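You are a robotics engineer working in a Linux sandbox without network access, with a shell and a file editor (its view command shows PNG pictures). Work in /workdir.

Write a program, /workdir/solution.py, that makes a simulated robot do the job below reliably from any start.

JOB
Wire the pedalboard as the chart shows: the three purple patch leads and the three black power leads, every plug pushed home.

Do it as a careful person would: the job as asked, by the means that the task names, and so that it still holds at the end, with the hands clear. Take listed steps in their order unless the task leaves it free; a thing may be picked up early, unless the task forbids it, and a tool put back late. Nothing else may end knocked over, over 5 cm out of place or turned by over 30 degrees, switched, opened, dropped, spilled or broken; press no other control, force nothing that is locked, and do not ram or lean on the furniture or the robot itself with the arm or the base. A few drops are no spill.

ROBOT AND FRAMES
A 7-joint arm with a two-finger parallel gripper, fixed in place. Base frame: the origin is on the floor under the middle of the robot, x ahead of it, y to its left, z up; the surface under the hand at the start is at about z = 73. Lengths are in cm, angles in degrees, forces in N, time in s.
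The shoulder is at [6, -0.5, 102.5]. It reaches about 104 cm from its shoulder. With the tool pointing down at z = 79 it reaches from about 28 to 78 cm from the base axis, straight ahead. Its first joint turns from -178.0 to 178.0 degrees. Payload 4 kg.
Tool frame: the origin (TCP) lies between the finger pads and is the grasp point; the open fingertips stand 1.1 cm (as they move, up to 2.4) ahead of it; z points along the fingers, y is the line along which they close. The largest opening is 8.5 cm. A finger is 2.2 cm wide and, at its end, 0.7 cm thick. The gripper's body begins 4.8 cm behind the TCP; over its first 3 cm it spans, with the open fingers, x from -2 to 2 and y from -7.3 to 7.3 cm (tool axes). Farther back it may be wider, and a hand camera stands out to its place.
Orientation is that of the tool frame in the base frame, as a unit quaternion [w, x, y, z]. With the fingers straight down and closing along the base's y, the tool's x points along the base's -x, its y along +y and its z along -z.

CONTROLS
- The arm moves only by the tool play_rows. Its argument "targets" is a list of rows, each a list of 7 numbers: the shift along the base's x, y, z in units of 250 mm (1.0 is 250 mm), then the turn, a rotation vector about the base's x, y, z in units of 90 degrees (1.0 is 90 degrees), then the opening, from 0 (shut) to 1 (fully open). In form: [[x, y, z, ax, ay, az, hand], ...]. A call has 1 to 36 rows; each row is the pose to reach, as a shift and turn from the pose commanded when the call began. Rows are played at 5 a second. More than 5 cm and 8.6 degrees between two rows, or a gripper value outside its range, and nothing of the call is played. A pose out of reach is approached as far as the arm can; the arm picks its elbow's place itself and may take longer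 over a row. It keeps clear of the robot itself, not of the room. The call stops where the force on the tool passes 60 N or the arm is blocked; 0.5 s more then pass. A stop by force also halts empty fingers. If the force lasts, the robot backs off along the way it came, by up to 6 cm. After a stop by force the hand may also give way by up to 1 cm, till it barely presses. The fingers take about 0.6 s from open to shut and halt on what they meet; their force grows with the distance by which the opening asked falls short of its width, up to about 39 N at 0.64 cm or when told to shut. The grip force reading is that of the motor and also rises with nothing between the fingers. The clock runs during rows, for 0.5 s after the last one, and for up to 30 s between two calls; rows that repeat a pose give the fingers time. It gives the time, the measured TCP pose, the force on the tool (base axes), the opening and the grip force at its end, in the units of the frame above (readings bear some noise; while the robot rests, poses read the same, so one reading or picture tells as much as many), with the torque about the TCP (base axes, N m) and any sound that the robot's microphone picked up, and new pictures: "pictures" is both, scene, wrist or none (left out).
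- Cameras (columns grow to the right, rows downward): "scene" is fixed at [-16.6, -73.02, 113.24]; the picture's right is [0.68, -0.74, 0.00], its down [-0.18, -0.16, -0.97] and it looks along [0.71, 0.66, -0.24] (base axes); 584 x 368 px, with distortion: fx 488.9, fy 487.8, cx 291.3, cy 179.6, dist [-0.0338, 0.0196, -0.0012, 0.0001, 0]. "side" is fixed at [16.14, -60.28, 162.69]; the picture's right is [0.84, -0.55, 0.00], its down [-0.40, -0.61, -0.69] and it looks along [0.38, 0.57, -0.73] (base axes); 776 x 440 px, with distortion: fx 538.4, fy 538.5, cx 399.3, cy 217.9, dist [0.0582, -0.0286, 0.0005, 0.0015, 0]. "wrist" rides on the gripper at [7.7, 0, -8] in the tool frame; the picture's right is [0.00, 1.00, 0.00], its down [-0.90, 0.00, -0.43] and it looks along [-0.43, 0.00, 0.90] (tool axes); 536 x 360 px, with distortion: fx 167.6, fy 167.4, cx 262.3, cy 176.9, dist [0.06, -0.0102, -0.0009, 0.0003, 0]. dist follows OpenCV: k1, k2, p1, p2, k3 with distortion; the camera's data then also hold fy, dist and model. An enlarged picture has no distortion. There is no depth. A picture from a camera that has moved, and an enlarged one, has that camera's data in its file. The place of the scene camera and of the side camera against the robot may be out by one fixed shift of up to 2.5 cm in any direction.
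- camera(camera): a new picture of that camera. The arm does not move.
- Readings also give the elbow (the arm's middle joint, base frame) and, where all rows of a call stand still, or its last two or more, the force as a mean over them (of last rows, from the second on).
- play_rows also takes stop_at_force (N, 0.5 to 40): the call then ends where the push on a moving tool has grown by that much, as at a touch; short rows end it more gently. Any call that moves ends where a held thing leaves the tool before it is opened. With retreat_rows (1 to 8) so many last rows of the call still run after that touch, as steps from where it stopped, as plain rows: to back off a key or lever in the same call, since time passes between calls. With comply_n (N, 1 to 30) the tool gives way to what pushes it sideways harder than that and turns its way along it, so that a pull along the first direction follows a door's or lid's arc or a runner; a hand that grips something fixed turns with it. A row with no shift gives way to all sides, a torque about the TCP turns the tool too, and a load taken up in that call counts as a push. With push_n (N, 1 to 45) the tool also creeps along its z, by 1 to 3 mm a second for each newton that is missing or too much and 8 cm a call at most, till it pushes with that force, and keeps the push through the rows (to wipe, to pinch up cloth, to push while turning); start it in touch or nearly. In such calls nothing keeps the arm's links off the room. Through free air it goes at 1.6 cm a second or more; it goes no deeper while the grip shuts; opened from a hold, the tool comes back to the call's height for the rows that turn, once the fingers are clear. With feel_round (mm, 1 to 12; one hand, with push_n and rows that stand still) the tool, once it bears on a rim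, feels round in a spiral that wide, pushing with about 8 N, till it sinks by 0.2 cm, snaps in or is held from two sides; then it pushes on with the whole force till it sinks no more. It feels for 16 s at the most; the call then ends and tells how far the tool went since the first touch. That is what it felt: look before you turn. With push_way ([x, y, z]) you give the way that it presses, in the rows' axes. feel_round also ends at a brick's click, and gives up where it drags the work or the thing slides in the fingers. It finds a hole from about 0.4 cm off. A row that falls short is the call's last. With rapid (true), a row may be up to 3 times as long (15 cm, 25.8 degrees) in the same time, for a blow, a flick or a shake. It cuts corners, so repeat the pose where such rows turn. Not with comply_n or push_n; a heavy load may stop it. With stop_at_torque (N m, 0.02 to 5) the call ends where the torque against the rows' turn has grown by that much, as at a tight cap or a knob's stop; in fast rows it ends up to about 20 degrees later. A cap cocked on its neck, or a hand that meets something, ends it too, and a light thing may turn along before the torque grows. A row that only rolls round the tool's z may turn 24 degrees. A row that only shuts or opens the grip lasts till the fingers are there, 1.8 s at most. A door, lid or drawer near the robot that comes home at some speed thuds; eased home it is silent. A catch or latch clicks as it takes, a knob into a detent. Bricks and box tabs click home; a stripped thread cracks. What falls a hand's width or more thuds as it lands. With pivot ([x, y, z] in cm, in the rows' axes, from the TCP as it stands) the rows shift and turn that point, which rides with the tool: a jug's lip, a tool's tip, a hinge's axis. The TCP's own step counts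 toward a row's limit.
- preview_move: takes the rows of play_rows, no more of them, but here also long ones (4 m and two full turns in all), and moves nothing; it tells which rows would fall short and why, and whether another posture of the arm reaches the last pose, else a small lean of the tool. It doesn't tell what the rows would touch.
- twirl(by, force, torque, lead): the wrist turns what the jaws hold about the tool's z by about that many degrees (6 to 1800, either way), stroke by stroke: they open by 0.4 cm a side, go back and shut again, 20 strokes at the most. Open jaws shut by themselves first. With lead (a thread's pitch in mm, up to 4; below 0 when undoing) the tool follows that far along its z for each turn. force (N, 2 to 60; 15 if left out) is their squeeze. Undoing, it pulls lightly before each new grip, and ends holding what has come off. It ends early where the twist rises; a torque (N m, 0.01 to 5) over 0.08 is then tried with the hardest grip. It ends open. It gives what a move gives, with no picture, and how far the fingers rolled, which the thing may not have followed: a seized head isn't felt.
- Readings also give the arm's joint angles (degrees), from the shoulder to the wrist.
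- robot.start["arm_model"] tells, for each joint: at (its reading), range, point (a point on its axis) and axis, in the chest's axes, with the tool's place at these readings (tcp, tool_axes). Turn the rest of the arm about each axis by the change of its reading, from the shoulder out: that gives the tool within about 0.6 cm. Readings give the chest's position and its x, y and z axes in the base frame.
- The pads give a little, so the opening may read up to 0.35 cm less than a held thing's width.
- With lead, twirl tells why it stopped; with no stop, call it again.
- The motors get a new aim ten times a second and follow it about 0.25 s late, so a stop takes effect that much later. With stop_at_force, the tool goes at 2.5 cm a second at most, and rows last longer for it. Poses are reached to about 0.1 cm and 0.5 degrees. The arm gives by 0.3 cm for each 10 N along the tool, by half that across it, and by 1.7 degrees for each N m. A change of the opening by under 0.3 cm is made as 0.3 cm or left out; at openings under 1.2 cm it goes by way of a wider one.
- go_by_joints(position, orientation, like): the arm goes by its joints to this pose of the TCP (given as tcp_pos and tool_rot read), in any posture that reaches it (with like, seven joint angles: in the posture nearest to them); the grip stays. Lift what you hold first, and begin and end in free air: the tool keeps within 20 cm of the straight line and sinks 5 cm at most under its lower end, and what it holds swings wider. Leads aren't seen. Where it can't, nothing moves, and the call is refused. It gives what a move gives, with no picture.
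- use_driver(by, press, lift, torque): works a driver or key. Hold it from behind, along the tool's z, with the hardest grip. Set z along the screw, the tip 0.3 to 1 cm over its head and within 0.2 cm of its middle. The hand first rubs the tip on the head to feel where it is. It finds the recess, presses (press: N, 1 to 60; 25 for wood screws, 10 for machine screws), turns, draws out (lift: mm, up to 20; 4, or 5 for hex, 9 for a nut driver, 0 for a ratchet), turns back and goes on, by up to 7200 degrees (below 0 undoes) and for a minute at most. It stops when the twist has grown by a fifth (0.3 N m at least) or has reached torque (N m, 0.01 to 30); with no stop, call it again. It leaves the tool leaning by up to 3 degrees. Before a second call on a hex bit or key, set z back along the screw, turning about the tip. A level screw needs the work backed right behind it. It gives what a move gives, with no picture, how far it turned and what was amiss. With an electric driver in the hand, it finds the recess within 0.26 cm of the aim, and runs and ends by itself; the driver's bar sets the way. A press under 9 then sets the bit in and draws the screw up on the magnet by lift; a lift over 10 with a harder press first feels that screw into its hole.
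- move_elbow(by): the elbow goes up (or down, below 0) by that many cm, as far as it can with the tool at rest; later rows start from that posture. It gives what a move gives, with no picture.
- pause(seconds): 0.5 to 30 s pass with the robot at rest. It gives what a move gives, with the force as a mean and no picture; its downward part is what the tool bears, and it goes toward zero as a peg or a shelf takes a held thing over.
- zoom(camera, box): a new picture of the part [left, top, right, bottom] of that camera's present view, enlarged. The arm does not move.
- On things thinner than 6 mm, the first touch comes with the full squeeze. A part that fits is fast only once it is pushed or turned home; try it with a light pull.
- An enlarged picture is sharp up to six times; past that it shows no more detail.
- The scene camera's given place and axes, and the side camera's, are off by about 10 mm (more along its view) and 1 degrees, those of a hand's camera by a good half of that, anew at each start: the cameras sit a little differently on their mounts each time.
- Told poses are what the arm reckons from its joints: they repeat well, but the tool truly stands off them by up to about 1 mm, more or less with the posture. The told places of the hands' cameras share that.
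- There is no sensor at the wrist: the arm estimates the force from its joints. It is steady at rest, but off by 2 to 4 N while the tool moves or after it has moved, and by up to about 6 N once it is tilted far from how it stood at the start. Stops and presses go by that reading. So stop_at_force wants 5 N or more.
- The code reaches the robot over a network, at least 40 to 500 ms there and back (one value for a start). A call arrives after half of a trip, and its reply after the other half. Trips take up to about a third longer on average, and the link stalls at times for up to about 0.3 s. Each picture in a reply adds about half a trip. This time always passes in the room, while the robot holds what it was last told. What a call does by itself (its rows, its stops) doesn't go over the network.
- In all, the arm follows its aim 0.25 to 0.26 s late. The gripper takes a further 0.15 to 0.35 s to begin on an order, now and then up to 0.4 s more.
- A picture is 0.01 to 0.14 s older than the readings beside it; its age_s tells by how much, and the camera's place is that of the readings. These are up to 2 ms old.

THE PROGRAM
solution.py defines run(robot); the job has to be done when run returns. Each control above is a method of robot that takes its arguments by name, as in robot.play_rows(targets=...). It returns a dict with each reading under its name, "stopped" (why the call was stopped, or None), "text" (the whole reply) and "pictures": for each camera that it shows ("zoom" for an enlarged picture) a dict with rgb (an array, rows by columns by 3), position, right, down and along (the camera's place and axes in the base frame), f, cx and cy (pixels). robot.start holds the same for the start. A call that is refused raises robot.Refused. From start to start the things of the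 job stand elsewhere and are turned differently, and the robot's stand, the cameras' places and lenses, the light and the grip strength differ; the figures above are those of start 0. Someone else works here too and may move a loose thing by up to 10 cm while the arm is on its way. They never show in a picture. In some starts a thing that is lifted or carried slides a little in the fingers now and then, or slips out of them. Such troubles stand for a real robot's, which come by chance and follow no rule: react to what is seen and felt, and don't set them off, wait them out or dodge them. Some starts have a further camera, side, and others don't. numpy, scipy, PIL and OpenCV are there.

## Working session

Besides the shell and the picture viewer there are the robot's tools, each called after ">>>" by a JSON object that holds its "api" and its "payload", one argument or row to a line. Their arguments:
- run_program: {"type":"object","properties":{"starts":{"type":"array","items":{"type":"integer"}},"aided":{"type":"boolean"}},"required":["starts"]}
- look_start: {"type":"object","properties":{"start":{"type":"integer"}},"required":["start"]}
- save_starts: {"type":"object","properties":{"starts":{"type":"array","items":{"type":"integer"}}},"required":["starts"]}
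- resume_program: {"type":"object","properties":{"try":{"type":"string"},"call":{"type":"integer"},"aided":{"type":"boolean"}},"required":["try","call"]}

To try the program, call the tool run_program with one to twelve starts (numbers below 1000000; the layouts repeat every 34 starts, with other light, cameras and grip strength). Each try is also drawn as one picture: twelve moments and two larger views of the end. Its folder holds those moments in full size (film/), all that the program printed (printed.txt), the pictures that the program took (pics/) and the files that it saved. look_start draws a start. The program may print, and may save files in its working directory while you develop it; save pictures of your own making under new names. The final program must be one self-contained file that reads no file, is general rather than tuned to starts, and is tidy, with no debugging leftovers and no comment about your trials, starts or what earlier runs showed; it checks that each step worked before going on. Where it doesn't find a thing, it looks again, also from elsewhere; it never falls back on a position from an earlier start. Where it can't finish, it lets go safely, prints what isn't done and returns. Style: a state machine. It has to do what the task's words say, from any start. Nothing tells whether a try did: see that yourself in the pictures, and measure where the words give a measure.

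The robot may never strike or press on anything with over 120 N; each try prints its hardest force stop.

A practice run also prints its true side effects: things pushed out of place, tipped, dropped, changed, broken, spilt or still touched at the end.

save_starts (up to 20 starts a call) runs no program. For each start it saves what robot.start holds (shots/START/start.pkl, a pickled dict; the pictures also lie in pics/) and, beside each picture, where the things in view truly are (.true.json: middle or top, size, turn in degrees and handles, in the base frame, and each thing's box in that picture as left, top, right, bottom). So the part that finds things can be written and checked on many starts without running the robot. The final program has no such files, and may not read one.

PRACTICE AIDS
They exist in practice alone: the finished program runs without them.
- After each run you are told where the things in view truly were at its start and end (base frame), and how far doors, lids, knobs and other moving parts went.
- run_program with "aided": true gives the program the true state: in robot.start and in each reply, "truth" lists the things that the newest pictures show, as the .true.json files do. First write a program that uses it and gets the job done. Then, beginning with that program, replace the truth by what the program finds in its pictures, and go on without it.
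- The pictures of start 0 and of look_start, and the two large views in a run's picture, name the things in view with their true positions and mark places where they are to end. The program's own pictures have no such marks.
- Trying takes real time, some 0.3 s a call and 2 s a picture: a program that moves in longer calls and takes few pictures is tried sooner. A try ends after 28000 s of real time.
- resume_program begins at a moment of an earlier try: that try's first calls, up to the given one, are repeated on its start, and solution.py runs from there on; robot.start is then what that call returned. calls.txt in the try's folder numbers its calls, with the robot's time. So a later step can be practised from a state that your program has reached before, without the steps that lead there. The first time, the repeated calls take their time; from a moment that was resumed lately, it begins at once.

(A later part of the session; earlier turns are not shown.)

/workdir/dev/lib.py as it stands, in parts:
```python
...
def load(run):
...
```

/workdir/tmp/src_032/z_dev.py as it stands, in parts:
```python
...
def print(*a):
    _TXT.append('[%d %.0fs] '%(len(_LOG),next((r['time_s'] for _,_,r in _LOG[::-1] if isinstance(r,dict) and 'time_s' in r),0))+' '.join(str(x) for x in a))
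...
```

```bash
cd /workdir && cat src/a_head.py src/b_geo.py
```

```text
"""Wire the pedalboard: three purple patch leads and three black power leads.

The wrist camera finds the pedal row, its sockets and the loose plugs.  Each lead is lifted by
one plug till it hangs free and is laid down so that its other plug comes to lie on bare board;
then one plug after the other is pushed into its socket until it snaps home.

Lengths are in cm, angles in degrees, forces in N.  "Row" coordinates (u, v, h) start on the bare
board under the middle socket of the power supply: u points into the pedals, v to the left, h up.
The board's coordinates are those that the row has when it is first found.
"""
import contextlib
import copy
import dataclasses
import functools
import itertools
import math
from dataclasses import dataclass

import cv2
import numpy as np
from scipy.optimize import least_squares
from scipy.spatial.transform import Rotation

# ---------------------------------------------------------------- the things of the job

SOCKETS = {
    "INPUT OUT": 18.87,
    "BOOST IN": 14.0, "BOOST 18V": 10.9, "BOOST OUT": 7.8,
    "POWER 9V": 3.1, "POWER 12V": 0.0, "POWER 18V": -3.1,
    "PHASER IN": -7.8, "PHASER 9V": -10.9, "PHASER OUT": -14.0,
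    "REVERB IN": -18.4, "REVERB 12V": -21.5, "REVERB OUT": -24.6,
}
COLOURED_PEDALS = {"orange": 10.9, "green": -10.9, "blue": -21.5}
PEDAL_WIDTH, PEDAL_DEPTH, PEDAL_TOP = 9.3, 12.0, 6.7
SOCKET_HEIGHT = 4.42
CABLE_STUB, ARCH_LENGTH, ARCH_SPREAD = 2.0, 9.0, 4.5
BOARD_THICKNESS = 1.2
TABLE_HEIGHT = 72.9
BOARD_CORNERS = (-19.4, -45.0), (13.6, 40.3)
TABLE_CORNERS = (-21.0, -62.0), (48.0, 58.0)
PEDAL_CORNERS = (-0.6, -26.8), (12.6, 21.8)
APRON_CORNERS = (-8.5, -26.8), (0.0, 21.8)
LANDING_CORNERS = (-12.0, -42.0, 0.0), (0.0, 39.0, 0.0)
KNOB_CORNERS = (5.0, -26.0, 0.0), (11.8, 15.4, 8.7)
CHART_WIDTH, CHART_HEIGHT, CHART_SLOPE = 42.0, 30.0, 0.4

# ---------------------------------------------------------------- geometry

UP = np.array([0.0, 0.0, 1.0])


def turn(axis, degrees):
    return Rotation.from_euler(axis, degrees, degrees=True).as_matrix()


def heading(yaw):
    return np.array([math.cos(math.radians(yaw)), math.sin(math.radians(yaw)), 0.0])


def bearing(vector):
    return math.degrees(math.atan2(vector[1], vector[0]))


def wrap(degrees):
    return (degrees + 180.0) % 360.0 - 180.0


def unit(vector):
    return vector / np.linalg.norm(vector, axis=-1, keepdims=True)


def ramp(values, zero, one):
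    return np.clip((values - zero) / (one - zero), 0.0, 1.0)


def pose_of(position, yaw, lean=0.0, roll=0.0):
    """A pose of the hand: the camera looks toward yaw, lean swings the fingertips that way, roll to the left."""
    return np.array([*position, yaw, lean, roll], float)


def hand_axes(pose):
    """The hand's own axes: ahead (away from the camera), left, and up from the fingertips."""
    return Rotation.from_euler("ZYX", [pose[3], -pose[4], pose[5]], degrees=True).as_matrix()


def pose_with(position, axes, yaw):
    """The pose with those axes, its yaw counted near the given one."""
    angles = Rotation.from_matrix(axes).as_euler("ZYX", degrees=True)
    return pose_of(position, yaw + wrap(angles[0] - yaw), -angles[1], angles[2])


def from_hand(pose, points):
    return np.asarray(points, float) @ hand_axes(pose).T + pose[:3]


def placed(points, poses, height):
    """The points of a level frame at that height, for each of its poses (x, y, yaw)."""
    turns = Rotation.from_euler("z", poses[:, 2:], degrees=True).as_matrix().transpose(0, 2, 1)
    return points @ turns + np.c_[poses[:, :2], np.full(len(poses), height)][:, None]


def box_distance(points, low, high):
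    return np.maximum(np.subtract(low, points), np.subtract(points, high)).max(-1)


@dataclass
class Frame:
    """A level frame: its origin and the direction of its first axis."""
    origin: np.ndarray
    yaw: float

    def world(self, points):
        return np.asarray(points, float) @ turn("z", self.yaw).T + self.origin

    def local(self, points):
        return (np.asarray(points, float) - self.origin) @ turn("z", self.yaw)


# ---------------------------------------------------------------- pictures

class View:
    """One picture with its camera, corrected by fix (shift and turn in the camera's own axes)."""

    def __init__(self, picture, fix=np.zeros(6)):
        self.rgb = picture["rgb"]
        told = np.array([picture["right"], picture["down"], picture["along"]], float)
        self.position = np.asarray(picture["position"], float) + fix[:3] @ told
        self.axes = Rotation.from_rotvec(fix[3:], degrees=True).as_matrix().T @ told
        self.focal = np.array([picture["f"], picture.get("fy", picture["f"])], float)
        self.centre = np.array([picture["cx"], picture["cy"]], float)
        self.dist = np.asarray(picture.get("dist", np.zeros(5)), float)

    def in_hand(self, pose):
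        """The same view in the axes of a hand at that pose."""
        view = copy.copy(self)
        view.position, view.axes = (self.position - pose[:3]) @ hand_axes(pose), self.axes @ hand_axes(pose)
        return view

    def project(self, points):
        """Pixels of points; far outside the picture for those that the lens cannot see."""
        local = (np.asarray(points, float) - self.position) @ self.axes.T
        flat = local[..., :2] / np.maximum(local[..., 2:], 1e-3)
        x, y = flat[..., 0], flat[..., 1]
        square = x * x + y * y
        if self.dist.any():
            k1, k2, p1, p2, k3 = self.dist
            gain = 1 + square * (k1 + square * (k2 + square * k3))
            flat = np.stack([x * gain + 2 * p1 * x * y + p2 * (square + 2 * x * x),
                             y * gain + p1 * (square + 2 * y * y) + 2 * p2 * x * y], -1)
        return np.where(square[..., None] < 4.5, flat * self.focal + self.centre, -1e4)

    def holds(self, points):
        return box_distance(self.project(points), (0, 0), self.rgb.shape[1::-1]).max() < 0

    def sample(self, image, points):
        """Values of image at a two-dimensional array of points; zero outside the picture."""
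        pixels = self.project(points).astype(np.float32)
        return cv2.remap(image, pixels[..., 0], pixels[..., 1], cv2.INTER_LINEAR)


def grid(first, second, third):
    """Points of a plane: two of the arguments are ranges, the other is a number."""
    return np.stack(np.meshgrid(first, second, third, indexing="ij"), -1).squeeze()


def pedal_colours(rgb):
    """How orange, green and blue each pixel is."""
    hue, saturation, value = cv2.split(cv2.cvtColor(rgb.astype(np.float32) / 255, cv2.COLOR_RGB2HSV))
    lit = ramp(value, 0.1, 0.2)
    bands = {"orange": (26, 20, 0.55), "green": (130, 45, 0.3), "blue": (214, 22, 0.4)}
    masks = {name: lit * ramp(np.abs(hue - middle), spread, 0.7 * spread) * ramp(saturation, least, least + 0.12)
             for name, (middle, spread, least) in bands.items()}
    return {name: cv2.GaussianBlur(mask, (0, 0), 1.0) for name, mask in masks.items()}


def peaks(score, least, spacing):
    """Local maxima of score above least, best first, as (row, column) with fractions."""
    tops = (score >= cv2.dilate(score, np.ones((spacing, spacing)))) & (score > least)
    tops[[0, -1]] = tops[:, [0, -1]] = False
    found = []
    for i, j in sorted(zip(*np.nonzero(tops)), key=lambda at: -score[at]):
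        shift = [0.5 * (a - b) / (a + b - 2 * score[i, j] - 1e-9)
                 for a, b in ((score[i - 1, j], score[i + 1, j]), (score[i, j - 1], score[i, j + 1]))]
        if all(max(abs(i - a), abs(j - b)) > spacing / 2 for a, b in found):
            found.append((i + shift[0], j + shift[1]))
    return found


def climb(score, start, steps, shrinks=6):
    """The best place near start, by ever smaller steps along the rows of steps."""
    pattern = np.array(list(itertools.product((0, -1, 1), repeat=len(steps)))) @ np.asarray(steps, float)
    for _ in range(60):
        scores = score(start + pattern)
        best = int(np.argmax(scores))
        start = start + pattern[best]
        if best == 0:
            pattern, shrinks = pattern * 0.55, shrinks - 1
            if shrinks == 0:
                break
    return start, float(scores[best])


# ---------------------------------------------------------------- finding the pedal row

def row_score(view, colours, poses, board_z):
    """How well the coloured pedal tops match the picture at each pose (x, y, yaw): 1 is perfect."""
    half, depth = PEDAL_WIDTH / 2, PEDAL_DEPTH
    inside = grid(np.linspace(0.5, depth - 0.5, 8), np.linspace(0.5 - half, half - 0.5, 7), PEDAL_TOP).reshape(-1, 3)
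    around = [(u, v, PEDAL_TOP) for u in np.linspace(1, depth - 1, 6) for v in (-half - 0.7, half + 0.7)]
    around += [(depth + 0.7, v, PEDAL_TOP) for v in np.linspace(1 - half, half - 1, 5)]
    ahead = [(u, v, h) for u, h in ((-0.7, PEDAL_TOP), (-0.7, 1.5)) for v in np.linspace(1 - half, half - 1, 5)]
    model = np.vstack([inside, around, ahead])
    scores = []
    for name, middle in COLOURED_PEDALS.items():
        values = view.sample(colours[name], placed(model + [0, middle, 0], poses, board_z))
        spill = np.hstack([values[:, len(inside):-10], np.minimum(values[:, -10:-5], values[:, -5:])])
        scores.append(values[:, :len(inside)].mean(1) - 0.6 * spill.mean(1))
    return np.mean(scores, 0)


def find_row(view, board_z):
    """The frame of the pedal row by the colours of the pedals' tops, and how well they match."""
    colours = pedal_colours(view.rgb)
    plane = grid(np.arange(0.0, 100.0), np.arange(-70.0, 90.0), board_z + PEDAL_TOP)
    green = cv2.blur(view.sample(colours["green"], plane), (9, 9))
    best, best_score = None, 0.0
    for i, j in peaks(green, 0.25, 9)[:4]:
        middle = plane[round(i), round(j)]
        poses = np.array([[*(middle - turn("z", yaw) @ [PEDAL_DEPTH / 2, COLOURED_PEDALS["green"], 0])[:2], yaw]
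                          for yaw in np.arange(-90.0, 91.0, 4.0)])
        pose = poses[np.argmax(row_score(view, colours, poses, board_z))]
        for step in (1.0, 0.5, 0.25, 0.12):
            steps = np.arange(-2, 3) * step
            poses = pose + grid(steps, steps, steps * 2).reshape(-1, 3)
            scores = row_score(view, colours, poses, board_z)
            pose = poses[np.argmax(scores)]
        if scores.max() > best_score:
            best, best_score = Frame(np.array([pose[0], pose[1], board_z]), pose[2]), float(scores.max())
    return best, best_score


def track_row(then, was, now, guess):
    """The row's frame in the view now, by matching the pedals' tops to the view then, in which it was known."""
    (front, right), (back, left) = PEDAL_CORNERS
    tops = grid(np.arange(front + 0.8, back - 0.6, 0.3), np.arange(right + 1, left - 1, 0.3), PEDAL_TOP).reshape(-1, 3)
    height = was.origin[2]

    def looks(view, poses):
        values = view.sample(cv2.GaussianBlur(view.rgb.astype(np.float32), (0, 0), 1.0), placed(tops, poses, height))
        return unit((values - values.mean(1, keepdims=True)).reshape(len(poses), -1) + 1e-6)

    known = looks(then, np.array([[*was.origin[:2], was.yaw]]))[0]
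    fits = [climb(lambda poses: looks(now, poses) @ known, np.r_[row.origin[:2], row.yaw], np.diag([0.5, 0.5, 1.0]))
            for row in (guess, find_row(now, height)[0] or guess)]
    pose, score = max(fits, key=lambda fit: fit[1])
    return Frame(np.r_[pose[:2], height], pose[2]), score


def roundness(image, scale):
    """For each pixel, the share of the contrast around it that lies in rings centred on it."""
    image = np.sqrt(image.astype(np.float32) + 4)
    reach = int(0.6 * scale) + 1
    radius = np.hypot(*np.mgrid[-reach:reach + 1, -reach:reach + 1]).astype(np.float32) / scale
    rings = [np.clip(1 - np.abs(radius - r) / 0.05, 0, 1) * (radius <= 0.6) for r in np.arange(0, 0.61, 0.05)]
    disc = sum(rings)

    def mean(values, kernel):
        return cv2.filter2D(values, -1, (kernel / kernel.sum()).astype(np.float32))

    level = mean(image, disc)
    total = (mean(image * image, disc) - level ** 2).sum(2)
    in_rings = sum((mean(image, ring) - level) ** 2 * (ring.sum() / disc.sum()) for ring in rings).sum(2)
    return in_rings / (total + 0.15)


def spot_sockets(view, row, left, right, slack, least=0.62):
    """Round openings on the pedals' faces between v = left and right, in row coordinates."""
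    scale = 30
    heights = SOCKET_HEIGHT + np.arange(-slack - 0.7, slack + 0.7, 1 / scale)
    sides = np.arange(right - slack - 0.7, left + slack + 0.7, 1 / scale)
    face = view.sample(view.rgb, row.world(grid(0.0, sides, heights)))
    spots = [np.array([0.0, sides[0] + i / scale, heights[0] + j / scale])
             for i, j in peaks(roundness(face, scale), least, scale)]
    return [s for s in spots if abs(s[2] - SOCKET_HEIGHT) < slack and right - slack < s[1] < left + slack]


def match_sockets(spots, sides, slack):
    """The spot for each socket's index, by the least common shift that lines most of the spots up with sockets."""
    offsets = [(index, spot, spot - [0.0, side, SOCKET_HEIGHT]) for spot in spots for index, side in enumerate(sides)]
    shifts = sorted((offset for _, _, offset in offsets if abs(offset[1]) < slack), key=np.linalg.norm)
    return max(({index: spot for index, spot, offset in offsets[::-1] if np.linalg.norm(offset - shift) < 1.0}
                for shift in shifts), key=len, default={})


def survey_sockets(pictures, row, fix):
    """Fit the camera's seat on its mount, the row's place and each socket's place along it; None if too few show."""
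    nominal = np.array(list(SOCKETS.values()))
    sides = nominal
    for slack in (3.0, 1.0, 0.5):
        sightings = []
        for picture in pictures:
            view = View(picture, fix)
            seen = match_sockets(spot_sockets(view, row, sides.max(), sides.min(), slack), sides, slack)
            if len(seen) > 1:
                sightings.append((picture, list(seen), view.project(row.world(list(seen.values())))))
        if sum(len(indices) for _, indices, _ in sightings) < 15:
            return None

        def unpack(x):
            return x[:6], Frame(np.array([x[6], x[7], row.origin[2]]), x[8]), nominal + x[9:]

        def misfit(x):
            new_fix, new_row, new_sides = unpack(x)
            points = new_row.world([(0.0, v, SOCKET_HEIGHT) for v in new_sides])
            errors = []
            for picture, indices, pixels in sightings:
                view = View(picture, new_fix)
                distance = np.linalg.norm(points[indices] - view.position, axis=1, keepdims=True)
                errors.append(((view.project(points[indices]) - pixels) * distance / view.focal).ravel() / 0.04)
            return np.concatenate([new_fix / 0.5, x[9:] / 0.15, *errors])

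        fit = least_squares(misfit, np.r_[fix, row.origin[:2], row.yaw, sides - nominal], loss="soft_l1")
        fix, row, sides = unpack(fit.x)
    return fix, row, dict(zip(SOCKETS, sides))


def find_chart(view, row):
    """The frame at the middle of the chart's foot, by its white edges against the table."""
    white = cv2.GaussianBlur(view.rgb.min(2).astype(np.float32), (0, 0), 1.5)
    half = CHART_WIDTH / 2
    inside, outside = (np.array([(CHART_SLOPE * h, b, h) for h, b in
                                 [(gap, b) for b in np.linspace(2 - half, half - 2, 10)]
                                 + [(h, side * (half - gap)) for h in np.linspace(1, 9, 5) for side in (-1, 1)]])
                       for gap in (0.8, -0.8))

    def score(poses):
        bright, dim = (view.sample(white, row.world(placed(points, poses, -BOARD_THICKNESS)))
                       for points in (inside, outside))
        return (np.clip(bright / (dim + 1) - 1, -0.25, 0.25) * (dim > 0)).mean(1) / 0.25

    poses = grid(np.arange(15.0, 36.0), np.arange(-22.0, 18.0), np.arange(-21.0, 22.0, 3.0)).reshape(-1, 3)
    pose, quality = climb(score, poses[np.argmax(score(poses))], np.diag([0.5, 0.5, 1.5]), 2)
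    return Frame(row.world([*pose[:2], -BOARD_THICKNESS]), row.yaw + pose[2]) if quality > 0.5 else None
```

```bash
cd /workdir && cat src/c_plug.py src/d_arm.py
```

```text
# ---------------------------------------------------------------- finding plugs

@dataclass(frozen=True)
class Kind:
    """A kind of plug; places along it are measured from its tip.

    outline: (place, radius) along its coloured body; shaft: radius of its metal shaft; ring: place of its
    yellow ring; grip: place at which it is held; depth: how far it goes into a socket; cable: the lead's length;
    seen through the jaws, its rear end seems longer by tail, and its tip moves by lever for each degree of tilt.
    """
    colour: str
    outline: tuple
    shaft: float
    ring: float | None
    grip: float
    depth: float
    cable: float
    tail: float
    lever: float

    @property
    def radius(self):
        return self.outline[0][1]

    @property
    def length(self):
        return self.outline[3][0]


JACK = Kind("purple", ((3.55, 0.7), (6.1, 0.7), (6.4, 0.4), (7.31, 0.3), (7.32, 0.21)),
            shaft=0.31, ring=None, grip=4.9, depth=3.0, cable=28.0, tail=0.02, lever=0.09)
POWER = Kind("black", ((0.95, 0.6), (3.55, 0.6), (3.8, 0.34), (4.72, 0.25), (4.73, 0.175)),
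             shaft=0.25, ring=1.26, grip=2.7, depth=0.95, cable=34.0, tail=0.11, lever=0.03)


@dataclass(eq=False)
class Plug:
    """A plug as seen: the point of its axis where it is gripped, and where its tip points."""
    kind: Kind
    point: np.ndarray
    yaw: float
    pitch: float = 0.0
    score: float = 0.0

    @property
    def axis(self):
        return turn("z", self.yaw) @ turn("y", -self.pitch)[:, 0]

    def at(self, place):
        return self.point + self.axis * (self.kind.grip - place)


def near(plug, others, distance):
    """Whether one of the others is of the same kind and lies within that distance of plug."""
    return any(other.kind is plug.kind and np.linalg.norm(other.point - plug.point) < distance for other in others)


def plug_colours(view, distance, blur=0.06):
    """How purple, black, yellow and grey each pixel is against its surroundings, blurred by so many cm."""
    scale = view.focal[0] / distance
    rgb = cv2.GaussianBlur(view.rgb.astype(np.float32), (0, 0), max(0.7, 0.03 * scale))
    red, green, blue = cv2.split(rgb)
    value = rgb.max(2)
    total = rgb.sum(2) + 0.15 * np.percentile(value[::4, ::4], 75)

    def square(side):
        return np.ones((2 * round(side * scale / 2) + 1,) * 2, np.uint8)

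    purple = ((red + blue) / 2 - green) / total * ramp(np.minimum(blue - green, red - 0.6 * green) / total, 0.0, 0.05)
    ground = cv2.morphologyEx(value, cv2.MORPH_CLOSE, square(2.4))
    yellow = np.maximum(green - blue, 0) * ramp(green / (red + 1), 0.55, 0.68) * ramp(red / (green + 1), 0.8, 1.0)
    yellowest = cv2.dilate(yellow, square(0.5))
    maps = {"purple": ramp(purple / np.clip(cv2.dilate(purple, square(0.6)), 0.11, 0.17), 0.3, 0.7),
            "black": ramp(value / (ground + 1), 0.62, 0.32),
            "yellow": ramp(yellow / total, 0.095, 0.18) * ramp(yellow / (yellowest + 1), 0.25, 0.65),
            "grey": ramp((value - rgb.min(2)) / total, 0.1, 0.05)}
    return {name: cv2.GaussianBlur(image.astype(np.float32), (0, 0), max(0.6, blur * scale))
            for name, image in maps.items()}


@functools.cache
def plug_model(kind, part):
    """For each colour, test points (place, sideways, toward the camera, weight) on the front, rear or whole plug."""
    places, radii = np.array(kind.outline).T
    edge = 0.12

    def over(stations, radius=None):
        points = []
        for place in stations:
            r = radius or np.interp(place, places, radii)
            points += [(place, t, math.sqrt(r * r - t * t)) for t in (0.75 * (edge - r), 0.0, 0.75 * (r - edge))]
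        return points

    def beside(stations, gap=edge, radius=None):
        return [(place, side * ((radius or np.interp(place, places, radii)) + gap), 0.0)
                for place in stations for side in (-1, 1)]

    own, end = kind.colour, kind.length
    if kind.ring is None:
        first, shaft = places[0] + edge, np.linspace(0.4, 2.6, 5)
        front = [(own, 1.0, over([first])), (own, -1.0, over([places[0] - edge], radii[0]))]
        extra = [("grey", 0.15, over(shaft, kind.shaft)), ("grey", -0.15, beside(shaft, radius=kind.shaft))]
    else:
        first, extra = kind.ring + 0.3, []
        front = [("yellow", 1.0, over([kind.ring])), ("yellow", -1.0, over([kind.ring - 0.3, first]))]
    step = (radii[3] - radii[4]) / 2
    body, relief = np.linspace(first, places[1] - edge, 6), np.linspace(places[2] + edge, end - edge, 4)
    rear = [(own, 1.0, beside(end - np.array([0.1, 0.2, 0.3]), -step)),
            (own, -1.0, beside(end + np.array([0.15, 0.25, 0.35]), step)),
            (own, 0.5, beside(relief[1:], -step)), (own, -0.5, beside(relief[1:], step))]
    whole = [(own, 0.55, over(body) + beside(body, -edge)), (own, -0.55, beside(body)),
             (own, 0.2, over(relief)), (own, -0.25, beside(relief)), (own, -0.1, beside([end + edge, end + 0.4])),
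             (own, -0.1, beside([places[2] + edge], -edge, radii[0])),
             (own, -0.3, beside(places[0] - np.array([0.6, 1.0, 1.4]), -edge, radii[0])),
             *((colour, 0.3 * weight, points) for colour, weight, points in front), *extra]
    model = {}
    for colour, weight, points in {"front": front, "rear": rear, "whole": whole}[part]:
        model.setdefault(colour, []).extend((*point, weight / len(points)) for point in points)
    return {colour: np.array(points) for colour, points in model.items()}


def plug_score(kind, sights, poses, part="whole"):
    """How well a plug at each pose (x, y, z, yaw, pitch) matches the sights: about 1 is perfect."""
    yaw, pitch = np.radians(poses[:, 3]), np.radians(poses[:, 4])
    axis = np.stack([np.cos(yaw) * np.cos(pitch), np.sin(yaw) * np.cos(pitch), np.sin(pitch)], -1)
    score = np.zeros(len(poses))
    for view, colours in sights:
        sideways = unit(np.cross(axis, view.position - poses[:, :3]))
        axes = np.stack([-axis, sideways, np.cross(sideways, axis)], 1)
        for colour, model in plug_model(kind, part).items():
            points = poses[:, None, :3] + (model[:, :3] - [kind.grip, 0, 0]) @ axes
            score += view.sample(colours[colour], points) @ model[:, 3]
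    return score / len(sights)


def fit_plug(plug, sights, free=False):
    """Refine a plug's pose: lying level at its height, or with height and pitch free as well."""
    steps = np.diag([0.15, 0.15, 0.2, 4.0, 4.0])[[0, 1, 2, 3, 4] if free else [0, 1, 3]]
    pose, score = climb(lambda poses: plug_score(plug.kind, sights, poses),
                        np.r_[plug.point, plug.yaw, plug.pitch], steps)
    return Plug(plug.kind, pose[:3], wrap(pose[3]), pose[4], score)


def fit_ends(plug, sight):
    """The plug slid along its axis, and turned end for end, to where it matches best."""
    poses = np.array([[*(plug.point + shift * plug.axis), plug.yaw + flip, 0.0]
                      for shift in np.linspace(-1.5, 1.5, 31) for flip in (0, 180)])
    pose = poses[np.argmax(plug_score(plug.kind, [sight], poses))]
    return fit_plug(Plug(plug.kind, pose[:3], pose[3]), [sight])


def shows(plug, sight):
    """Whether all of the plug lies in the picture and matches well enough; a black one must show its yellow ring."""
    view, colours = sight
    if not view.holds([plug.at(0), plug.at(plug.kind.length)]):
        return False
    if plug.kind.ring is not None:
        arc = np.array([turn("x", angle) @ UP for angle in (-40, -20, 0, 20, 40)]) @ turn("z", plug.yaw).T
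        ring = plug.at(plug.kind.ring) + plug.kind.radius * arc[:, None]
        if view.sample(colours["yellow"], ring + np.linspace(-0.3, 0.3, 7)[:, None] * plug.axis).max(1).mean() < 0.15:
            return False
    return plug.score > 0.45


def find_plugs(kind, sight, middle, reach, floor):
    """Plugs within reach of middle, best first; floor gives the height of what bears them, NaN where none can lie."""
    view, colours = sight
    span = np.arange(-reach, reach, 0.15)
    plane = grid(middle[0] + span, middle[1] + span, 0.0)
    heights = floor(plane)
    plane[..., 2] = np.nan_to_num(heights, nan=TABLE_HEIGHT) + kind.radius
    image = view.sample(colours[kind.colour], plane)
    core = cv2.GaussianBlur(image, (0, 0), 2.5)
    blobs = (core - 0.6 * cv2.GaussianBlur(image, (0, 0), 7.0)) * (core > 0.62) * np.isfinite(heights)
    shifts = grid([-0.5, 0.0, 0.5], [-0.5, 0.0, 0.5], np.arange(0.0, 360.0, 12.0)).reshape(-1, 3)
    found = []
    for i, j in peaks(blobs, 0.25, 7)[:40]:
        poses = np.r_[plane[round(i), round(j)], 0.0, 0.0] + shifts @ np.eye(5)[[0, 1, 3]]
        scores = plug_score(kind, [sight], poses)
        for pose in poses[np.argsort(-scores)[:4]] if scores.max() > 0.2 else []:
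            found.append(fit_ends(fit_plug(Plug(kind, pose[:3], pose[3]), [sight]), sight))
    plugs = []
    for plug in sorted(found, key=lambda plug: -plug.score):
        if shows(plug, sight) and all(np.linalg.norm(plug.point - other.point) > 1.2 for other in plugs):
            plugs.append(plug)
    return plugs


def marks_in_hand(held, sight):
    """For the held plug's front band and its rear end: how far ahead and to the left it appears, and how clearly."""
    known = np.r_[held.point, held.yaw, held.pitch]

    def mark(part, aheads, lefts):
        shifts = grid(aheads, lefts, 0.0).reshape(-1, 3)
        scores = plug_score(held.kind, [sight], known + np.c_[shifts, np.zeros((len(shifts), 2))], part)
        near_best = np.maximum(scores - scores.max() + 0.03, 0.0)
        return *np.average(shifts[:, :2], 0, near_best), scores.max()

    front = mark("front", np.arange(-1.5, 1.5, 0.02), [0.0])
    rear = mark("rear", front[0] + np.arange(-0.8, 0.8, 0.02), np.arange(-0.3, 0.31, 0.02))
    return np.array([front, np.add(rear, [held.kind.tail, 0.0, 0.0])])


def nose_tilted(held, view, ahead):
    """A plug just gripped so far ahead, tilted as its metal tip shows: a stiff cable can prop either end up."""
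    kind, image = held.kind, np.sqrt(cv2.GaussianBlur(view.rgb.astype(np.float32), (0, 0), 1.0))
    pitches = np.arange(-9.0, 0.55 / kind.lever, 0.2)
    centres = held.at(0.13) + np.outer(ahead + kind.lever * pitches, held.axis)[:, None]
    rays = np.array([heading(angle) for angle in (-50, -25, 0, 25, 50)])

    def contrast(*bands):
        inner, outer = (np.mean([view.sample(image, centres + (kind.shaft + gap) * rays) for gap in band], 0)
                        for band in bands)
        return np.linalg.norm(inner - outer, axis=-1).mean(1)

    edge = contrast((-0.11, -0.06), (0.04, 0.09)) - 1.5 * contrast((0.09, 0.14), (0.34, 0.49))
    if edge.max() < 0.8 or edge.max() in edge[[0, -1]]:
        return held
    pitch = np.average(pitches, 0, np.maximum(edge - 0.85 * edge.max(), 0))
    if abs(pitch) * kind.lever < 0.12:
        return held
    resting = kind.depth if pitch < 0 else kind.outline[1][0]
    rise = (resting - kind.grip) * math.sin(math.radians(pitch))
    return dataclasses.replace(held, point=held.point + rise * UP, pitch=pitch)


def clear_marks(marks):
    return marks[:, 2] > (0.3, 0.6)


def slipped(held, marks):
    """The held plug, moved in the jaws by the least slide and tilt that explain its marks; None without marks."""
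    kind, clear = held.kind, clear_marks(marks)
    if not clear.any():
        return None

    def moved(ahead, up=0.0, pitch=0.0):
        return Plug(kind, held.point + [ahead, marks[1, 1] * clear[1], up], held.yaw, held.pitch + pitch)

    def spots(plug):
        band = plug.at(kind.ring or kind.outline[0][0]) + kind.radius * np.cross(plug.axis, heading(plug.yaw + 90))
        return (np.array([band, plug.at(kind.length)]) - CAMERA_SEAT)[clear].T

    seen, (ahead, _, below) = marks[clear, 0], spots(held)
    if held.pitch == 0 and np.ptp(seen) < 0.11 and np.abs(seen).max() < 0.3:
        return moved(seen.mean())

    def misfit(change):
        new_ahead, _, new_below = spots(moved(*change))
        return np.r_[change / [0.2, 0.08, 6.0], (new_ahead * below / new_below - ahead - seen) / 0.03]

    return moved(*least_squares(misfit, np.zeros(3)).x)

# ---------------------------------------------------------------- the arm

FULL_OPENING = 8.5
FINGERTIP = 2.4
CAMERA_SEAT = np.array([-7.7, 0.0, 8.0])
TOOL_IN_HAND = np.diag([-1.0, 1.0, -1.0])


def fingertips(opening):
    return np.array([(x, side * (opening / 2 + y), -FINGERTIP)
                     for x in (-1.1, 1.1) for y in (0, 0.7) for side in (-1, 1)])


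def hand_outline(opening):
    """Points on the outside of fingers, body, wrist and camera, in the hand's axes."""
    fingers = [(x * depth, side * (opening / 2 + width), z) for x in (-1, 0, 1) for side in (-1, 1)
               for z, depth, width in ((-1.0, 1.1, 1.3), (1.4, 1.3, 1.8), (3.0, 1.8, 2.6), (4.8, 2.0, 3.1))]
    body = [4.5 * heading(angle) + z * UP for angle in range(0, 360, 45) for z in (8, 13, 19, 26)]
    camera = CAMERA_SEAT + grid([-2.5, 2.5], [-2.5, 2.5], [-1.2, 4.0]).reshape(-1, 3)
    return np.vstack([fingertips(opening), fingers, body, camera])


class Arm:
    """Moves the hand through poses and keeps track of the pose last commanded."""

    def __init__(self, robot):
        self.robot = robot
        self.opening = FULL_OPENING
        self.aim = np.zeros(6)
        self.sounds = ""
        self.note(robot.start)
        self.aim = self.pose
        model = robot.start["arm_model"]
        joints = np.array(model["point"])
        self.shoulder = np.array(robot.start["chest position"]) + [*joints[0, :2], joints[1, 2]]
        self.upper_arm, self.forearm, self.hand_length = np.linalg.norm(
            np.diff([joints[1], joints[3], joints[5], model["tcp"]], axis=0), axis=1)

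    def note(self, reply):
        axes = Rotation.from_quat(np.roll(reply["tool_rot"], -1)).as_matrix() @ TOOL_IN_HAND
        self.pose = pose_with(reply["tcp_pos"], axes, self.aim[3])
        self.force = np.array(reply.get("mean force", reply["force"]), float)
        self.joints = reply["joint angles"]
        self.width = reply["grip_width"]
        self.halted = bool(reply.get("stopped"))
        self.sounds += f" {reply.get('heard') or ''}"

    @property
    def empty(self):
        return self.width < 0.15

    def azimuth(self, point):
        return bearing(point[:3] - self.shoulder)

    def unwound(self, yaw, point):
        """That yaw, counted the way the last joint gets there."""
        return self.azimuth(point) + wrap(yaw - self.azimuth(point))

    def reaches(self, pose, spare=0.0):
        down = -hand_axes(pose)[:, 2]
        wrist = pose[:3] - down * self.hand_length - self.shoulder
        distance, span = np.linalg.norm(wrist), self.upper_arm + self.forearm
        if not 0.345 * span < distance < 0.98 * span - spare or not -140 < pose[3] - bearing(wrist) < 168:
            return False
        rise = math.asin(wrist[2] / distance) - math.acos(
            (distance ** 2 + self.forearm ** 2 - self.upper_arm ** 2) / (2 * distance * self.forearm))
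        bend = math.degrees(math.acos(down @ (math.cos(rise) * heading(bearing(wrist)) + math.sin(rise) * UP)))
        unbent = math.atan2(down[2], down @ heading(bearing(wrist))) > rise - math.radians(3)
        return bend < 112 - 2 * spare and not unbent

    def within_reach(self, pose):
        """The pose, tilted toward the shoulder as far as is needed to reach it."""
        outward = heading(self.azimuth(pose) - pose[3])
        for tilt in range(60):
            tilted = pose + np.r_[0, 0, 0, 0, tilt * outward[:2]]
            if self.reaches(tilted, spare=3.0):
                return tilted
        return pose

    def play(self, poses, **options):
        """Play one row for each pose; True if the arm got through all of them."""
        for first in range(0, len(poses), 36):
            part, start = poses[first:first + 36], hand_axes(self.aim)
            turns = Rotation.from_matrix([hand_axes(p) @ start.T for p in part]).as_rotvec(degrees=True)
            rows = [[*map(float, (p[:3] - self.aim[:3]) / 25), *map(float, t / 90), self.opening / FULL_OPENING]
                    for p, t in zip(part, turns)]
            reply = self.robot.play_rows(targets=rows, **options)
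            self.aim = part[-1].copy()
            self.note(reply)
            error = np.abs(self.pose - self.aim)
            if self.halted or "out of reach" in reply["text"] and (error[:3].max() > 0.3 or error[3:].max() > 2):
                self.aim = self.pose
                return False
        return True

    def move(self, *stops, step=4.0, **options):
        """Go through the stops in straight lines, step cm a row at most, starting and ending gently."""
        stops = np.array([self.aim, *stops])
        changes = np.diff(stops, axis=0)
        marks = np.r_[0, np.cumsum(1e-6 + np.maximum(np.linalg.norm(changes[:, :3], axis=1) / step,
                                                     np.abs(changes[:, 3:]).sum(1) / 7.0))]
        ease = min(4, math.ceil(marks[-1]))
        speeds = np.convolve(np.ones(math.ceil(marks[-1])), np.ones(ease))
        times = np.cumsum(speeds) / speeds.sum() * marks[-1]
        poses = np.array([np.interp(times, marks, values) for values in stops.T]).T
        done = self.play([*poses, poses[-1]], **options)
        self.aim = self.pose
        return done

    def settle(self):
        self.note(self.robot.pause(seconds=0.5))
        self.aim = self.pose

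    def shifted(self, shift):
        return self.aim + np.r_[shift, 0.0, 0.0, 0.0]

    def set_opening(self, opening):
        self.opening = opening
        self.play([self.aim] * 4)

    def turn_wrist_over(self):
        """Swing the hand out till it nearly lines up with the forearm, where turning the wrist over is a short way."""
        if self.joints[5] < 0:
            return
        wrist, axes = from_hand(self.aim, self.hand_length * UP), hand_axes(self.aim)
        side, swing = self.azimuth(wrist), min(self.joints[5] - 24.0, 75.0)
        tilts = [Rotation.from_rotvec(angle * heading(side - 90), degrees=True).as_matrix() @ axes
                 for angle in swing * (1 - np.cos(np.linspace(0, math.pi, 22))) / 2]
        self.play([pose_with(wrist - self.hand_length * tilt[:, 2], tilt, self.aim[3]) for tilt in tilts])
        self.take_posture(pose_of(self.aim[:3], side, swing), bend=24.0)
        self.move(pose_of(wrist - self.hand_length * UP, side))

    def take_posture(self, pose, bend=80.0):
        """Go to pose with the wrist turned over, where its last joint has room both ways."""
        side = self.azimuth(pose)
        like = [side - 15, 15, -20, 85, -165, -bend, pose[3] - side - 15]
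        quaternion = np.roll(Rotation.from_matrix(hand_axes(pose) @ TOOL_IN_HAND).as_quat(), 1)
        try:
            reply = self.robot.go_by_joints(position=pose[:3].tolist(), orientation=quaternion.tolist(),
                                            like=[float(angle) for angle in like])
        except self.robot.Refused:
            return False
        self.aim = pose
        self.note(reply)
        self.aim = self.pose
        return self.joints[5] < 0

    def raise_elbow(self):
        if abs(self.joints[2]) > 35:
            with contextlib.suppress(self.robot.Refused):
                self.note(self.robot.move_elbow(by=10))

    def picture(self, box=None):
        if box is None:
            return self.robot.camera(camera="wrist")["pictures"]["wrist"]
        return self.robot.zoom(camera="wrist", box=[int(round(x)) for x in box])["pictures"]["zoom"]
```

```bash
cd /workdir && cat src/e_bench.py; sed -n 322,406p src/f_job.py
```

```text
# ---------------------------------------------------------------- the bench

class Bench:
    """The wooden board, the pedal row on it, the chart, the plugs already home, and where leads lie about."""

    def __init__(self, row, sides=SOCKETS):
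        self.row = row
        self.board = copy.deepcopy(row)
        self.sides = sides
        self.chart = Frame(row.world([19.0, -4.0, -BOARD_THICKNESS]), row.yaw)
        self.plugged = {}
        (front, right), (back, left) = BOARD_CORNERS
        self.cells = grid(np.arange(front, back, 0.25), np.arange(right, left, 0.25), 0.3)
        self.clutter = np.zeros(self.cells.shape[:2], bool)

    def socket(self, name):
        return self.row.world([0.0, self.sides[name], SOCKET_HEIGHT])

    def seated(self, kind, name):
        """A plug as it stands when it is home in that socket."""
        return Plug(kind, self.socket(name) + heading(self.row.yaw) * (kind.depth - kind.grip), self.row.yaw)

    def on_board(self, points):
        return box_distance(self.board.local(points)[..., :2], *BOARD_CORNERS) < 0

    def floor(self, points):
        """The height of board or table under points; NaN under the pedals and the chart, and off the table."""
        heights = self.row.origin[2] - BOARD_THICKNESS * ~self.on_board(points)
        pedals = box_distance(self.row.local(points)[..., :2], *PEDAL_CORNERS)
        chart = box_distance(self.chart.local(points)[..., :2], (0, -CHART_WIDTH / 2), (25, CHART_WIDTH / 2))
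        table = box_distance(self.board.local(points)[..., :2], *TABLE_CORNERS)
        return np.where((pedals < 0) | (chart < -1) | (table > 0), np.nan, heights)

    def under_cables(self, points):
        """Whether points lie where the cables arch down from the plugs in their sockets."""
        u, v, _ = self.row.local(points).T
        beside = np.any([np.abs(v - self.sides[name]) < ARCH_SPREAD for name in self.plugged], 0)
        return beside & (-ARCH_LENGTH < u) & (u < 0)

    def clearance(self, points, plugs=True):
        """How far the nearest of the points stays from pedals, knobs, chart and the plugs in their sockets."""
        local, chart = self.row.local(points), self.chart.local(points)
        chart[..., 0] -= CHART_SLOPE * chart[..., 2]
        half = CHART_WIDTH / 2
        distances = [box_distance(local, (*PEDAL_CORNERS[0], -2), (*PEDAL_CORNERS[1], PEDAL_TOP)),
                     box_distance(local, *KNOB_CORNERS),
                     box_distance(chart, (0, -half, 0), (14, half, CHART_HEIGHT)) - 1.0]
        for name, kind in self.plugged.items() if plugs else ():
            low, high = ((0, self.sides[name], SOCKET_HEIGHT) + sign * np.array([0, 0.7, 0.7]) for sign in (-1, 1))
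            distances.append(box_distance(local, low - [kind.length - kind.depth + CABLE_STUB, 0, 0], high))
        return float(np.min(distances))

    def in_sight(self, point, view):
        """Whether neither pedals nor chart stand between the camera and point."""
        return self.clearance(np.linspace(point + 0.5 * UP, view.position, 60), plugs=False) > 0

    def note_clutter(self, sight):
        view, colours = sight
        points = self.board.world(self.cells)
        seen = view.sample(np.ones(view.rgb.shape[:2], np.float32), points) > 0.99
        self.clutter[seen] = view.sample(np.maximum(colours["purple"], colours["black"]), points)[seen] > 0.5

    def room(self, points):
        """How far each of the points is from any lead seen on the board, from the pedals and from the board's edge."""
        bare = ~self.clutter & np.isfinite(self.floor(self.board.world(self.cells)))
        distance = cv2.distanceTransform(np.pad(bare, 1).astype(np.uint8), cv2.DIST_L2, 3) * 0.25
        index = np.round((self.board.local(points) - self.cells[0, 0])[..., :2] / 0.25).astype(int) + 1
        index = np.clip(index, 0, np.array(distance.shape) - 1)
        return distance[index[..., 0], index[..., 1]]


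# ---------------------------------------------------------------- planning a grasp

RAKE_OPENING = 1.2
RAKE_LENGTH = 7.0


@dataclass
class Grasp:
    """How to take a plug; a true grasp holds it square in the jaws, fit to be pushed home."""
    pose: np.ndarray
    opening: float
    held: Plug
    true: bool

    @property
    def hover(self):
        return np.r_[from_hand(self.pose, [0.0, 0.0, 7.0]), self.pose[3:]]


def grasp_styles():
    """Ways to set the jaws on a plug as (skew, lean, roll, shift along it, spare opening), the plainest first."""
    styles = itertools.product([flip + skew for flip in (0, 180) for skew in (0, 20, -20, 35, -35, 48, -48)],
                               (0, 10, -10, 18, -18, 25, -25, 32, -32), (0, 7, -7), (0.0, -1.0, 1.0), (1.7, 0.9))
    return sorted(styles, key=lambda s: abs(wrap(2 * s[0])) / 50 + (abs(s[0]) > 90) * 0.7 + abs(s[1]) / 20
                  + abs(s[2]) / 8 + abs(s[3]) * 0.9 + (s[4] < 1) * 0.3)


def set_jaws(plug, style, arm, bench):
    """The grasp of that style, or None where the arm cannot reach it or the hand would not fit."""
    skew, lean, roll, shift, spare = style
    kind, slant = plug.kind, math.radians(abs(wrap(2 * skew)) / 2)
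    facing = 1 if abs(skew) < 90 else -1
    opening = 2 * kind.radius / math.cos(slant) + 2.2 * math.tan(slant) + spare
    point = plug.at(kind.grip + shift)
    pose = pose_of(point, arm.unwound(plug.yaw + skew, point), facing * plug.pitch + lean, roll)
    low_corner = np.array([np.clip(-lean / 45, -0.55, 0.55), 0.0, 0.0])
    pose[:3] = from_hand(pose, -low_corner)
    tips = from_hand(pose, fingertips(opening))
    floor = bench.floor(tips)
    if np.isnan(floor).any():
        return None
    rise = max(FINGERTIP - 0.7, (floor + 0.04 - tips[:, 2]).max() / hand_axes(pose)[2, 2])
    pose[:3] = from_hand(pose, [0.0, 0.0, rise])
    pads = from_hand(pose, grid([-1.1, 1.1], [-kind.radius, kind.radius], -FINGERTIP))
    held = Plug(kind, low_corner + [facing * shift, 0.0, -rise], 90.0 - 90.0 * facing, -facing * lean)
    grasp = Grasp(pose, opening, held, not any(style[:4]) and rise < FINGERTIP - 0.35 and -20 < plug.pitch < 20)
    if pads[..., 2].min(0).max() > point[2] - 0.25 or not arm.reaches(pose) or not arm.reaches(grasp.hover):
        return None
    outline = hand_outline(opening)
    swept = np.vstack([from_hand(pose, outline + height * UP) for height in (0.0, 1.5, 3.0, 5.0, 7.0)])
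    return grasp if bench.clearance(swept) > 0.25 else None


def in_the_way(plug, grasp, sights):
    """The share of the ground that the fingers cross in which other leads lie."""
    sideways = np.linspace(0.0, grasp.opening / 2 + 0.85, 12)
    points = from_hand(grasp.pose, grid(np.linspace(-1.25, 1.25, 11), np.r_[-sideways, sideways], 0.3 - FINGERTIP))
    beside = np.abs((points - plug.point) @ heading(plug.yaw + 90)) > plug.kind.radius + 0.25
    covered = [view.sample(np.maximum(colours["purple"], colours["black"]), points) > 0.6 for view, colours in sights]
    return float(np.all(covered, 0)[beside].mean())


def plan_grasp(plug, sights, arm, bench, skip=0):
    """The plainest grasp with bare ground under the fingers, else the least hindered; skip passes over so many."""
    options = []
    for style in grasp_styles():
        grasp = set_jaws(plug, style, arm, bench)
        if grasp is not None:
            options.append((max(in_the_way(plug, grasp, sights), 0.02), len(options), grasp))
            if sum(share <= 0.02 for share, _, _ in options) > skip or len(options) > 150:
                break
    return sorted(options)[min(skip, len(options) - 1)][2] if options else None


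def plan_rake(plug, arm, bench):
    """The hover, start and end of a stroke in which the fingertips draw a far plug toward the robot, or None."""
    kind, outline = plug.kind, hand_outline(RAKE_OPENING)
    away = min((plug.yaw - 90, plug.yaw + 90), key=lambda yaw: abs(wrap(yaw - arm.azimuth(plug.point))))
    for shift, skew, lean in itertools.product((-0.2, 0.5, 1.2), (0, 15, -15, 30, -30), range(0, 33, 4)):
        yaw, slant = arm.unwound(away + skew, plug.point), math.radians(lean)
        beyond = (kind.radius * (1 + math.sin(slant)) + 0.4) / math.cos(slant)
        corner = plug.at(kind.grip + shift) + beyond * heading(yaw)
        corner[2] = bench.floor(corner) + 0.2
        start = pose_of(corner, yaw, lean)
        start[:3] = from_hand(start, [1.1, 0.0, FINGERTIP])
        stroke = [np.r_[from_hand(start, 7 * UP), start[3:]], start, start - np.r_[RAKE_LENGTH * heading(yaw), 0, 0, 0]]
        swept = np.vstack([from_hand(pose, outline) for end in stroke[::2] for pose in np.linspace(start, end, 5)])
        goal = corner - (RAKE_LENGTH + 3) * heading(yaw)
        safe = bench.floor(goal) <= bench.floor(corner) and bench.board.local(goal)[0] > TABLE_CORNERS[0][0] + 8
        if safe and all(arm.reaches(pose, 0.5) for pose in stroke) and bench.clearance(swept) > 0.25:
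            return stroke
    return None


def plan_rest(held, arm, bench, root):
    """Where to lay the held plug on bare board: the hand's pose and the plug as it will lie; root is its tether."""
    kind, facing = held.kind, 1 if held.yaw == 0 else -1
    places = grid(np.arange(-17.0, 10.0), np.arange(-41.0, 38.0), np.arange(-135.0, 136.0, 15.0)).reshape(-1, 3)
    spots = bench.board.world(np.c_[places[:, :2], np.full(len(places), kind.radius)])
    yaws = arm.aim[3] + places[:, 2]
    spine = [(kind.grip - place, 0, 0) for place in np.linspace(0, kind.length + 1, 6)]
    footprint = np.array([(0, 1.2, 0), (0, -1.2, 0), *spine])
    turns = Rotation.from_euler("z", yaws[:, None] + held.yaw, degrees=True).as_matrix()
    room = bench.room(spots[:, None] + footprint @ turns.transpose(0, 2, 1)).min(1)
    cost = np.linalg.norm(spots - arm.pose[:3], axis=1) + np.abs(places[:, 2]) / 10 - 25 * np.minimum(room, 2.0)
    cost += 20 * (box_distance(bench.row.local(spots)[:, :2], *APRON_CORNERS) < 0)
    cost += 100 * bench.under_cables(spots + heading(bench.row.yaw))
    if root is not None:
        cost += 200 * (np.linalg.norm(spots - root, axis=1) > kind.cable - 7)
    for index in np.argsort(cost):
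        lying = Plug(kind, spots[index], yaws[index] + held.yaw)
        pose = pose_of(lying.point, yaws[index], -facing * held.pitch)
        pose[:3] -= from_hand(pose, held.point) - lying.point
        pose[2] += max(0.0, bench.row.origin[2] + 0.05 - from_hand(pose, fingertips(2.8))[:, 2].min())
        again = pose_of(lying.point + 9 * UP, arm.unwound(lying.yaw, lying.point))
        if arm.reaches(pose, 1.0) and arm.reaches(again, 3.0) and abs(again[3] - arm.azimuth(again)) < 110:
            outline = hand_outline(3.0)
            if bench.clearance(np.vstack([from_hand(pose, outline), from_hand(again, outline - 7 * UP)])) > 1.0:
                break
    return pose, lying


def plan_run_up(pose, lying, arm, bench, root):
    """From where to lower a plug to its rest, moving tip first so that its cable trails and does not loop under it."""
    for back in (11.0, 6.0, 0.0):
        shift = 9.0 * UP - back * lying.axis
        start = pose + np.r_[shift, 0, 0, 0]
        swept = [from_hand(step, hand_outline(3.0)) for step in np.linspace(start, pose, 6)]
        swept.append(np.linspace(shift, 0 * shift, 6) + lying.at(lying.kind.length))
        slack = root is None or np.linalg.norm(lying.point + shift - root) < lying.kind.cable - 4
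        if slack and arm.reaches(start, 1.0) and bench.clearance(np.vstack(swept)) > 1.0:
            break
    return start



    def choose_plug(self):
        """Pick the plug for the next socket, from a fresh look at where it should be."""
        if not self.open_ends(self.link) or self.link.tries >= MOST_TRIES:
            return self.choose_link
        self.link.tries += 1
        self.tries += 1
        self.arm.raise_elbow()
        if self.tries > 1:
            self.follow_row()
        if self.anchored and self.tries > MOST_TRIES_FOR_A_PLUG:
            return self.start_over
        known = self.best_plug()
        spot = self.expected if self.expected is not None else known and known.point
        if spot is not None:
            if self.row.local(spot)[0] > PEDAL_DEPTH:
                self.sight_chart()
            self.search(spot)
        if self.best_plug() is None or near(self.best_plug(), self.duds, 1.5):
            self.search_everywhere()
        self.plug = self.best_plug()
        if self.plug is None:
            self.duds.clear()
            return self.choose_plug
        return self.measure_plug

    def measure_plug(self):
        """Fix the plug in space from both its sides, and plan the grasp."""
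        across = 6.0 * heading(self.plug.yaw + 90)
        sights = [self.look(self.plug.point, 22.0, aside, breadth=15.0) for aside in (across, -across)]
        level = fit_plug(self.plug, sights)
        free = fit_plug(level, sights, free=True)
        propped = free.score > level.score + 0.13 and free.point[2] > level.point[2] and not self.partner(self.plug)
        plug = free if propped else level
        say(self.socket, "plug", np.round(self.row.local(level.point), 1), round(wrap(plug.yaw - self.row.yaw)), "free %.2f %.0f score %.2f %.2f" % (free.point[2] - level.point[2], free.pitch, level.score, free.score), "PROPPED" * (plug is free))
        if not any(shows(plug, sight) for sight in sights):
            self.duds.append(self.plug)
            self.loose.remove(self.plug)
            return self.choose_plug
        if self.anchored and self.bench.under_cables(plug.point):
            return self.start_over
        self.grasp = plan_grasp(plug, sights, self.arm, self.bench, self.failed_grasps)
        awkward = self.grasp is None or self.failed_grasps > 1 and not self.grasp.true
        partner = self.partner(self.plug)
        in_front = (partner is not None and self.tries < 5
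                    and (partner.point - plug.point) @ heading(self.arm.azimuth(plug.point)) < -2.0)
        self.stroke = plan_rake(plug, self.arm, self.bench) if awkward and not in_front else None
        if self.grasp is None and self.stroke is None or awkward and in_front:
            say("   no grasp")
            self.expected = (partner or plug).point
            if partner is None and not self.anchored:
                self.duds.append(self.plug)
            return self.choose_plug
        self.loose.remove(self.plug)
        self.plug, self.expected = plug, plug.point
        return self.approach if self.stroke is None else self.rake

    def start_over(self):
        """The lead's free plug cannot be had where it lies: draw its other one and begin at the other socket."""
        link, free, self.disorder = self.link, self.socket, True
        link.first, link.second = free, next(name for name in link.ends if name != free)
        return self.draw_out(link.second)

    def rake(self):
        """Draw a plug that the jaws cannot take where it lies nearer with the fingertips."""
        arm, (hover, start, end) = self.arm, self.stroke
        say("   rake", np.round(start[3:] - [self.plug.yaw, 0, 0]), np.round(self.row.local(end[:3])))
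        arm.opening = RAKE_OPENING
        if self.travel(hover):
            if arm.move(start, step=0.5, stop_at_force=12):
                arm.move(end, step=0.5, stop_at_force=15)
                self.expected, self.failed_grasps = self.plug.point + (arm.pose - start)[:3], 0
            arm.move(arm.shifted((hover - start)[:3] * [-0.2, -0.2, 1.3]))
        return self.choose_plug

    def approach(self):
        """Hover over the plug and make sure that it still lies there."""
        self.arm.opening = self.grasp.opening
        if not self.travel(self.grasp.hover):
            self.failed_grasps += 1
            say("   hover not reached")
            return self.choose_plug
        view = View(self.arm.picture(self.box_around((-7.0, 0.0, -8.7), (7.0, 0.0, -8.7))), self.fix)
        again = fit_plug(self.plug, [(view, plug_colours(view, 19.0))])
        if again.score < 0.3 or np.linalg.norm(again.point - self.plug.point) > 0.5:
```

```bash
cd /workdir && cat > tmp/t224.py <<'E'
import pickle, numpy as np
L=pickle.load(open('runs/040_start224421/log.pkl','rb'))
for c in (236,238,241,243,245,246,253,261,269,277,285):
    n,k,r=L[c]
    if not isinstance(r,dict): print(c,n,r); continue
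    tcp=np.array(r.get('tcp_pos',[0,0,0]))
    tr=r.get('truth') or []
    out=[]
    for t in tr:
        if 'plug' in t.get('name','') and 'centre' in t:
            d=np.linalg.norm(np.array(t['centre'])-tcp)
            out.append((round(d,1),t['name'],np.round(t['centre'],2).tolist(),t.get('tilt')))
    print(c,n,tcp,sorted(out)[:1])
E
python3 tmp/t224.py; python3 tmp/show.py 3 500 040_start224421:236,238,241,246,254,278
```

```text
236 zoom [0 0 0] [(np.float64(99.7), 'black power plug', [46.9, 39.7, 78.5], 90)]
238 zoom [0 0 0] [(np.float64(99.7), 'black power plug', [46.9, 39.7, 78.5], 90)]
241 play_rows [68.88 16.26 78.4 ] [(np.float64(18.2), 'black power plug', [57.1, 30.1, 78.5], 88)]
243 play_rows [68.78 16.07 76.99] [(np.float64(18.3), 'black power plug', [57.1, 30.1, 78.5], 88)]
245 zoom [0 0 0] [(np.float64(99.7), 'black power plug', [46.9, 39.7, 78.5], 90)]
246 play_rows [69.37 16.88 83.91] [(np.float64(18.8), 'black power plug', [57.1, 30.1, 78.5], 88)]
253 zoom [0 0 0] [(np.float64(99.7), 'black power plug', [46.9, 39.7, 78.5], 90)]
261 zoom [0 0 0] [(np.float64(99.7), 'black power plug', [46.9, 39.7, 78.5], 90)]
269 zoom [0 0 0] [(np.float64(99.7), 'black power plug', [46.9, 39.7, 78.5], 90)]
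277 zoom [0 0 0] [(np.float64(99.7), 'black power plug', [46.9, 39.7, 78.5], 90)]
285 zoom [0 0 0] [(np.float64(99.8), 'black power plug', [47.0, 39.8, 78.5], 90)]
```

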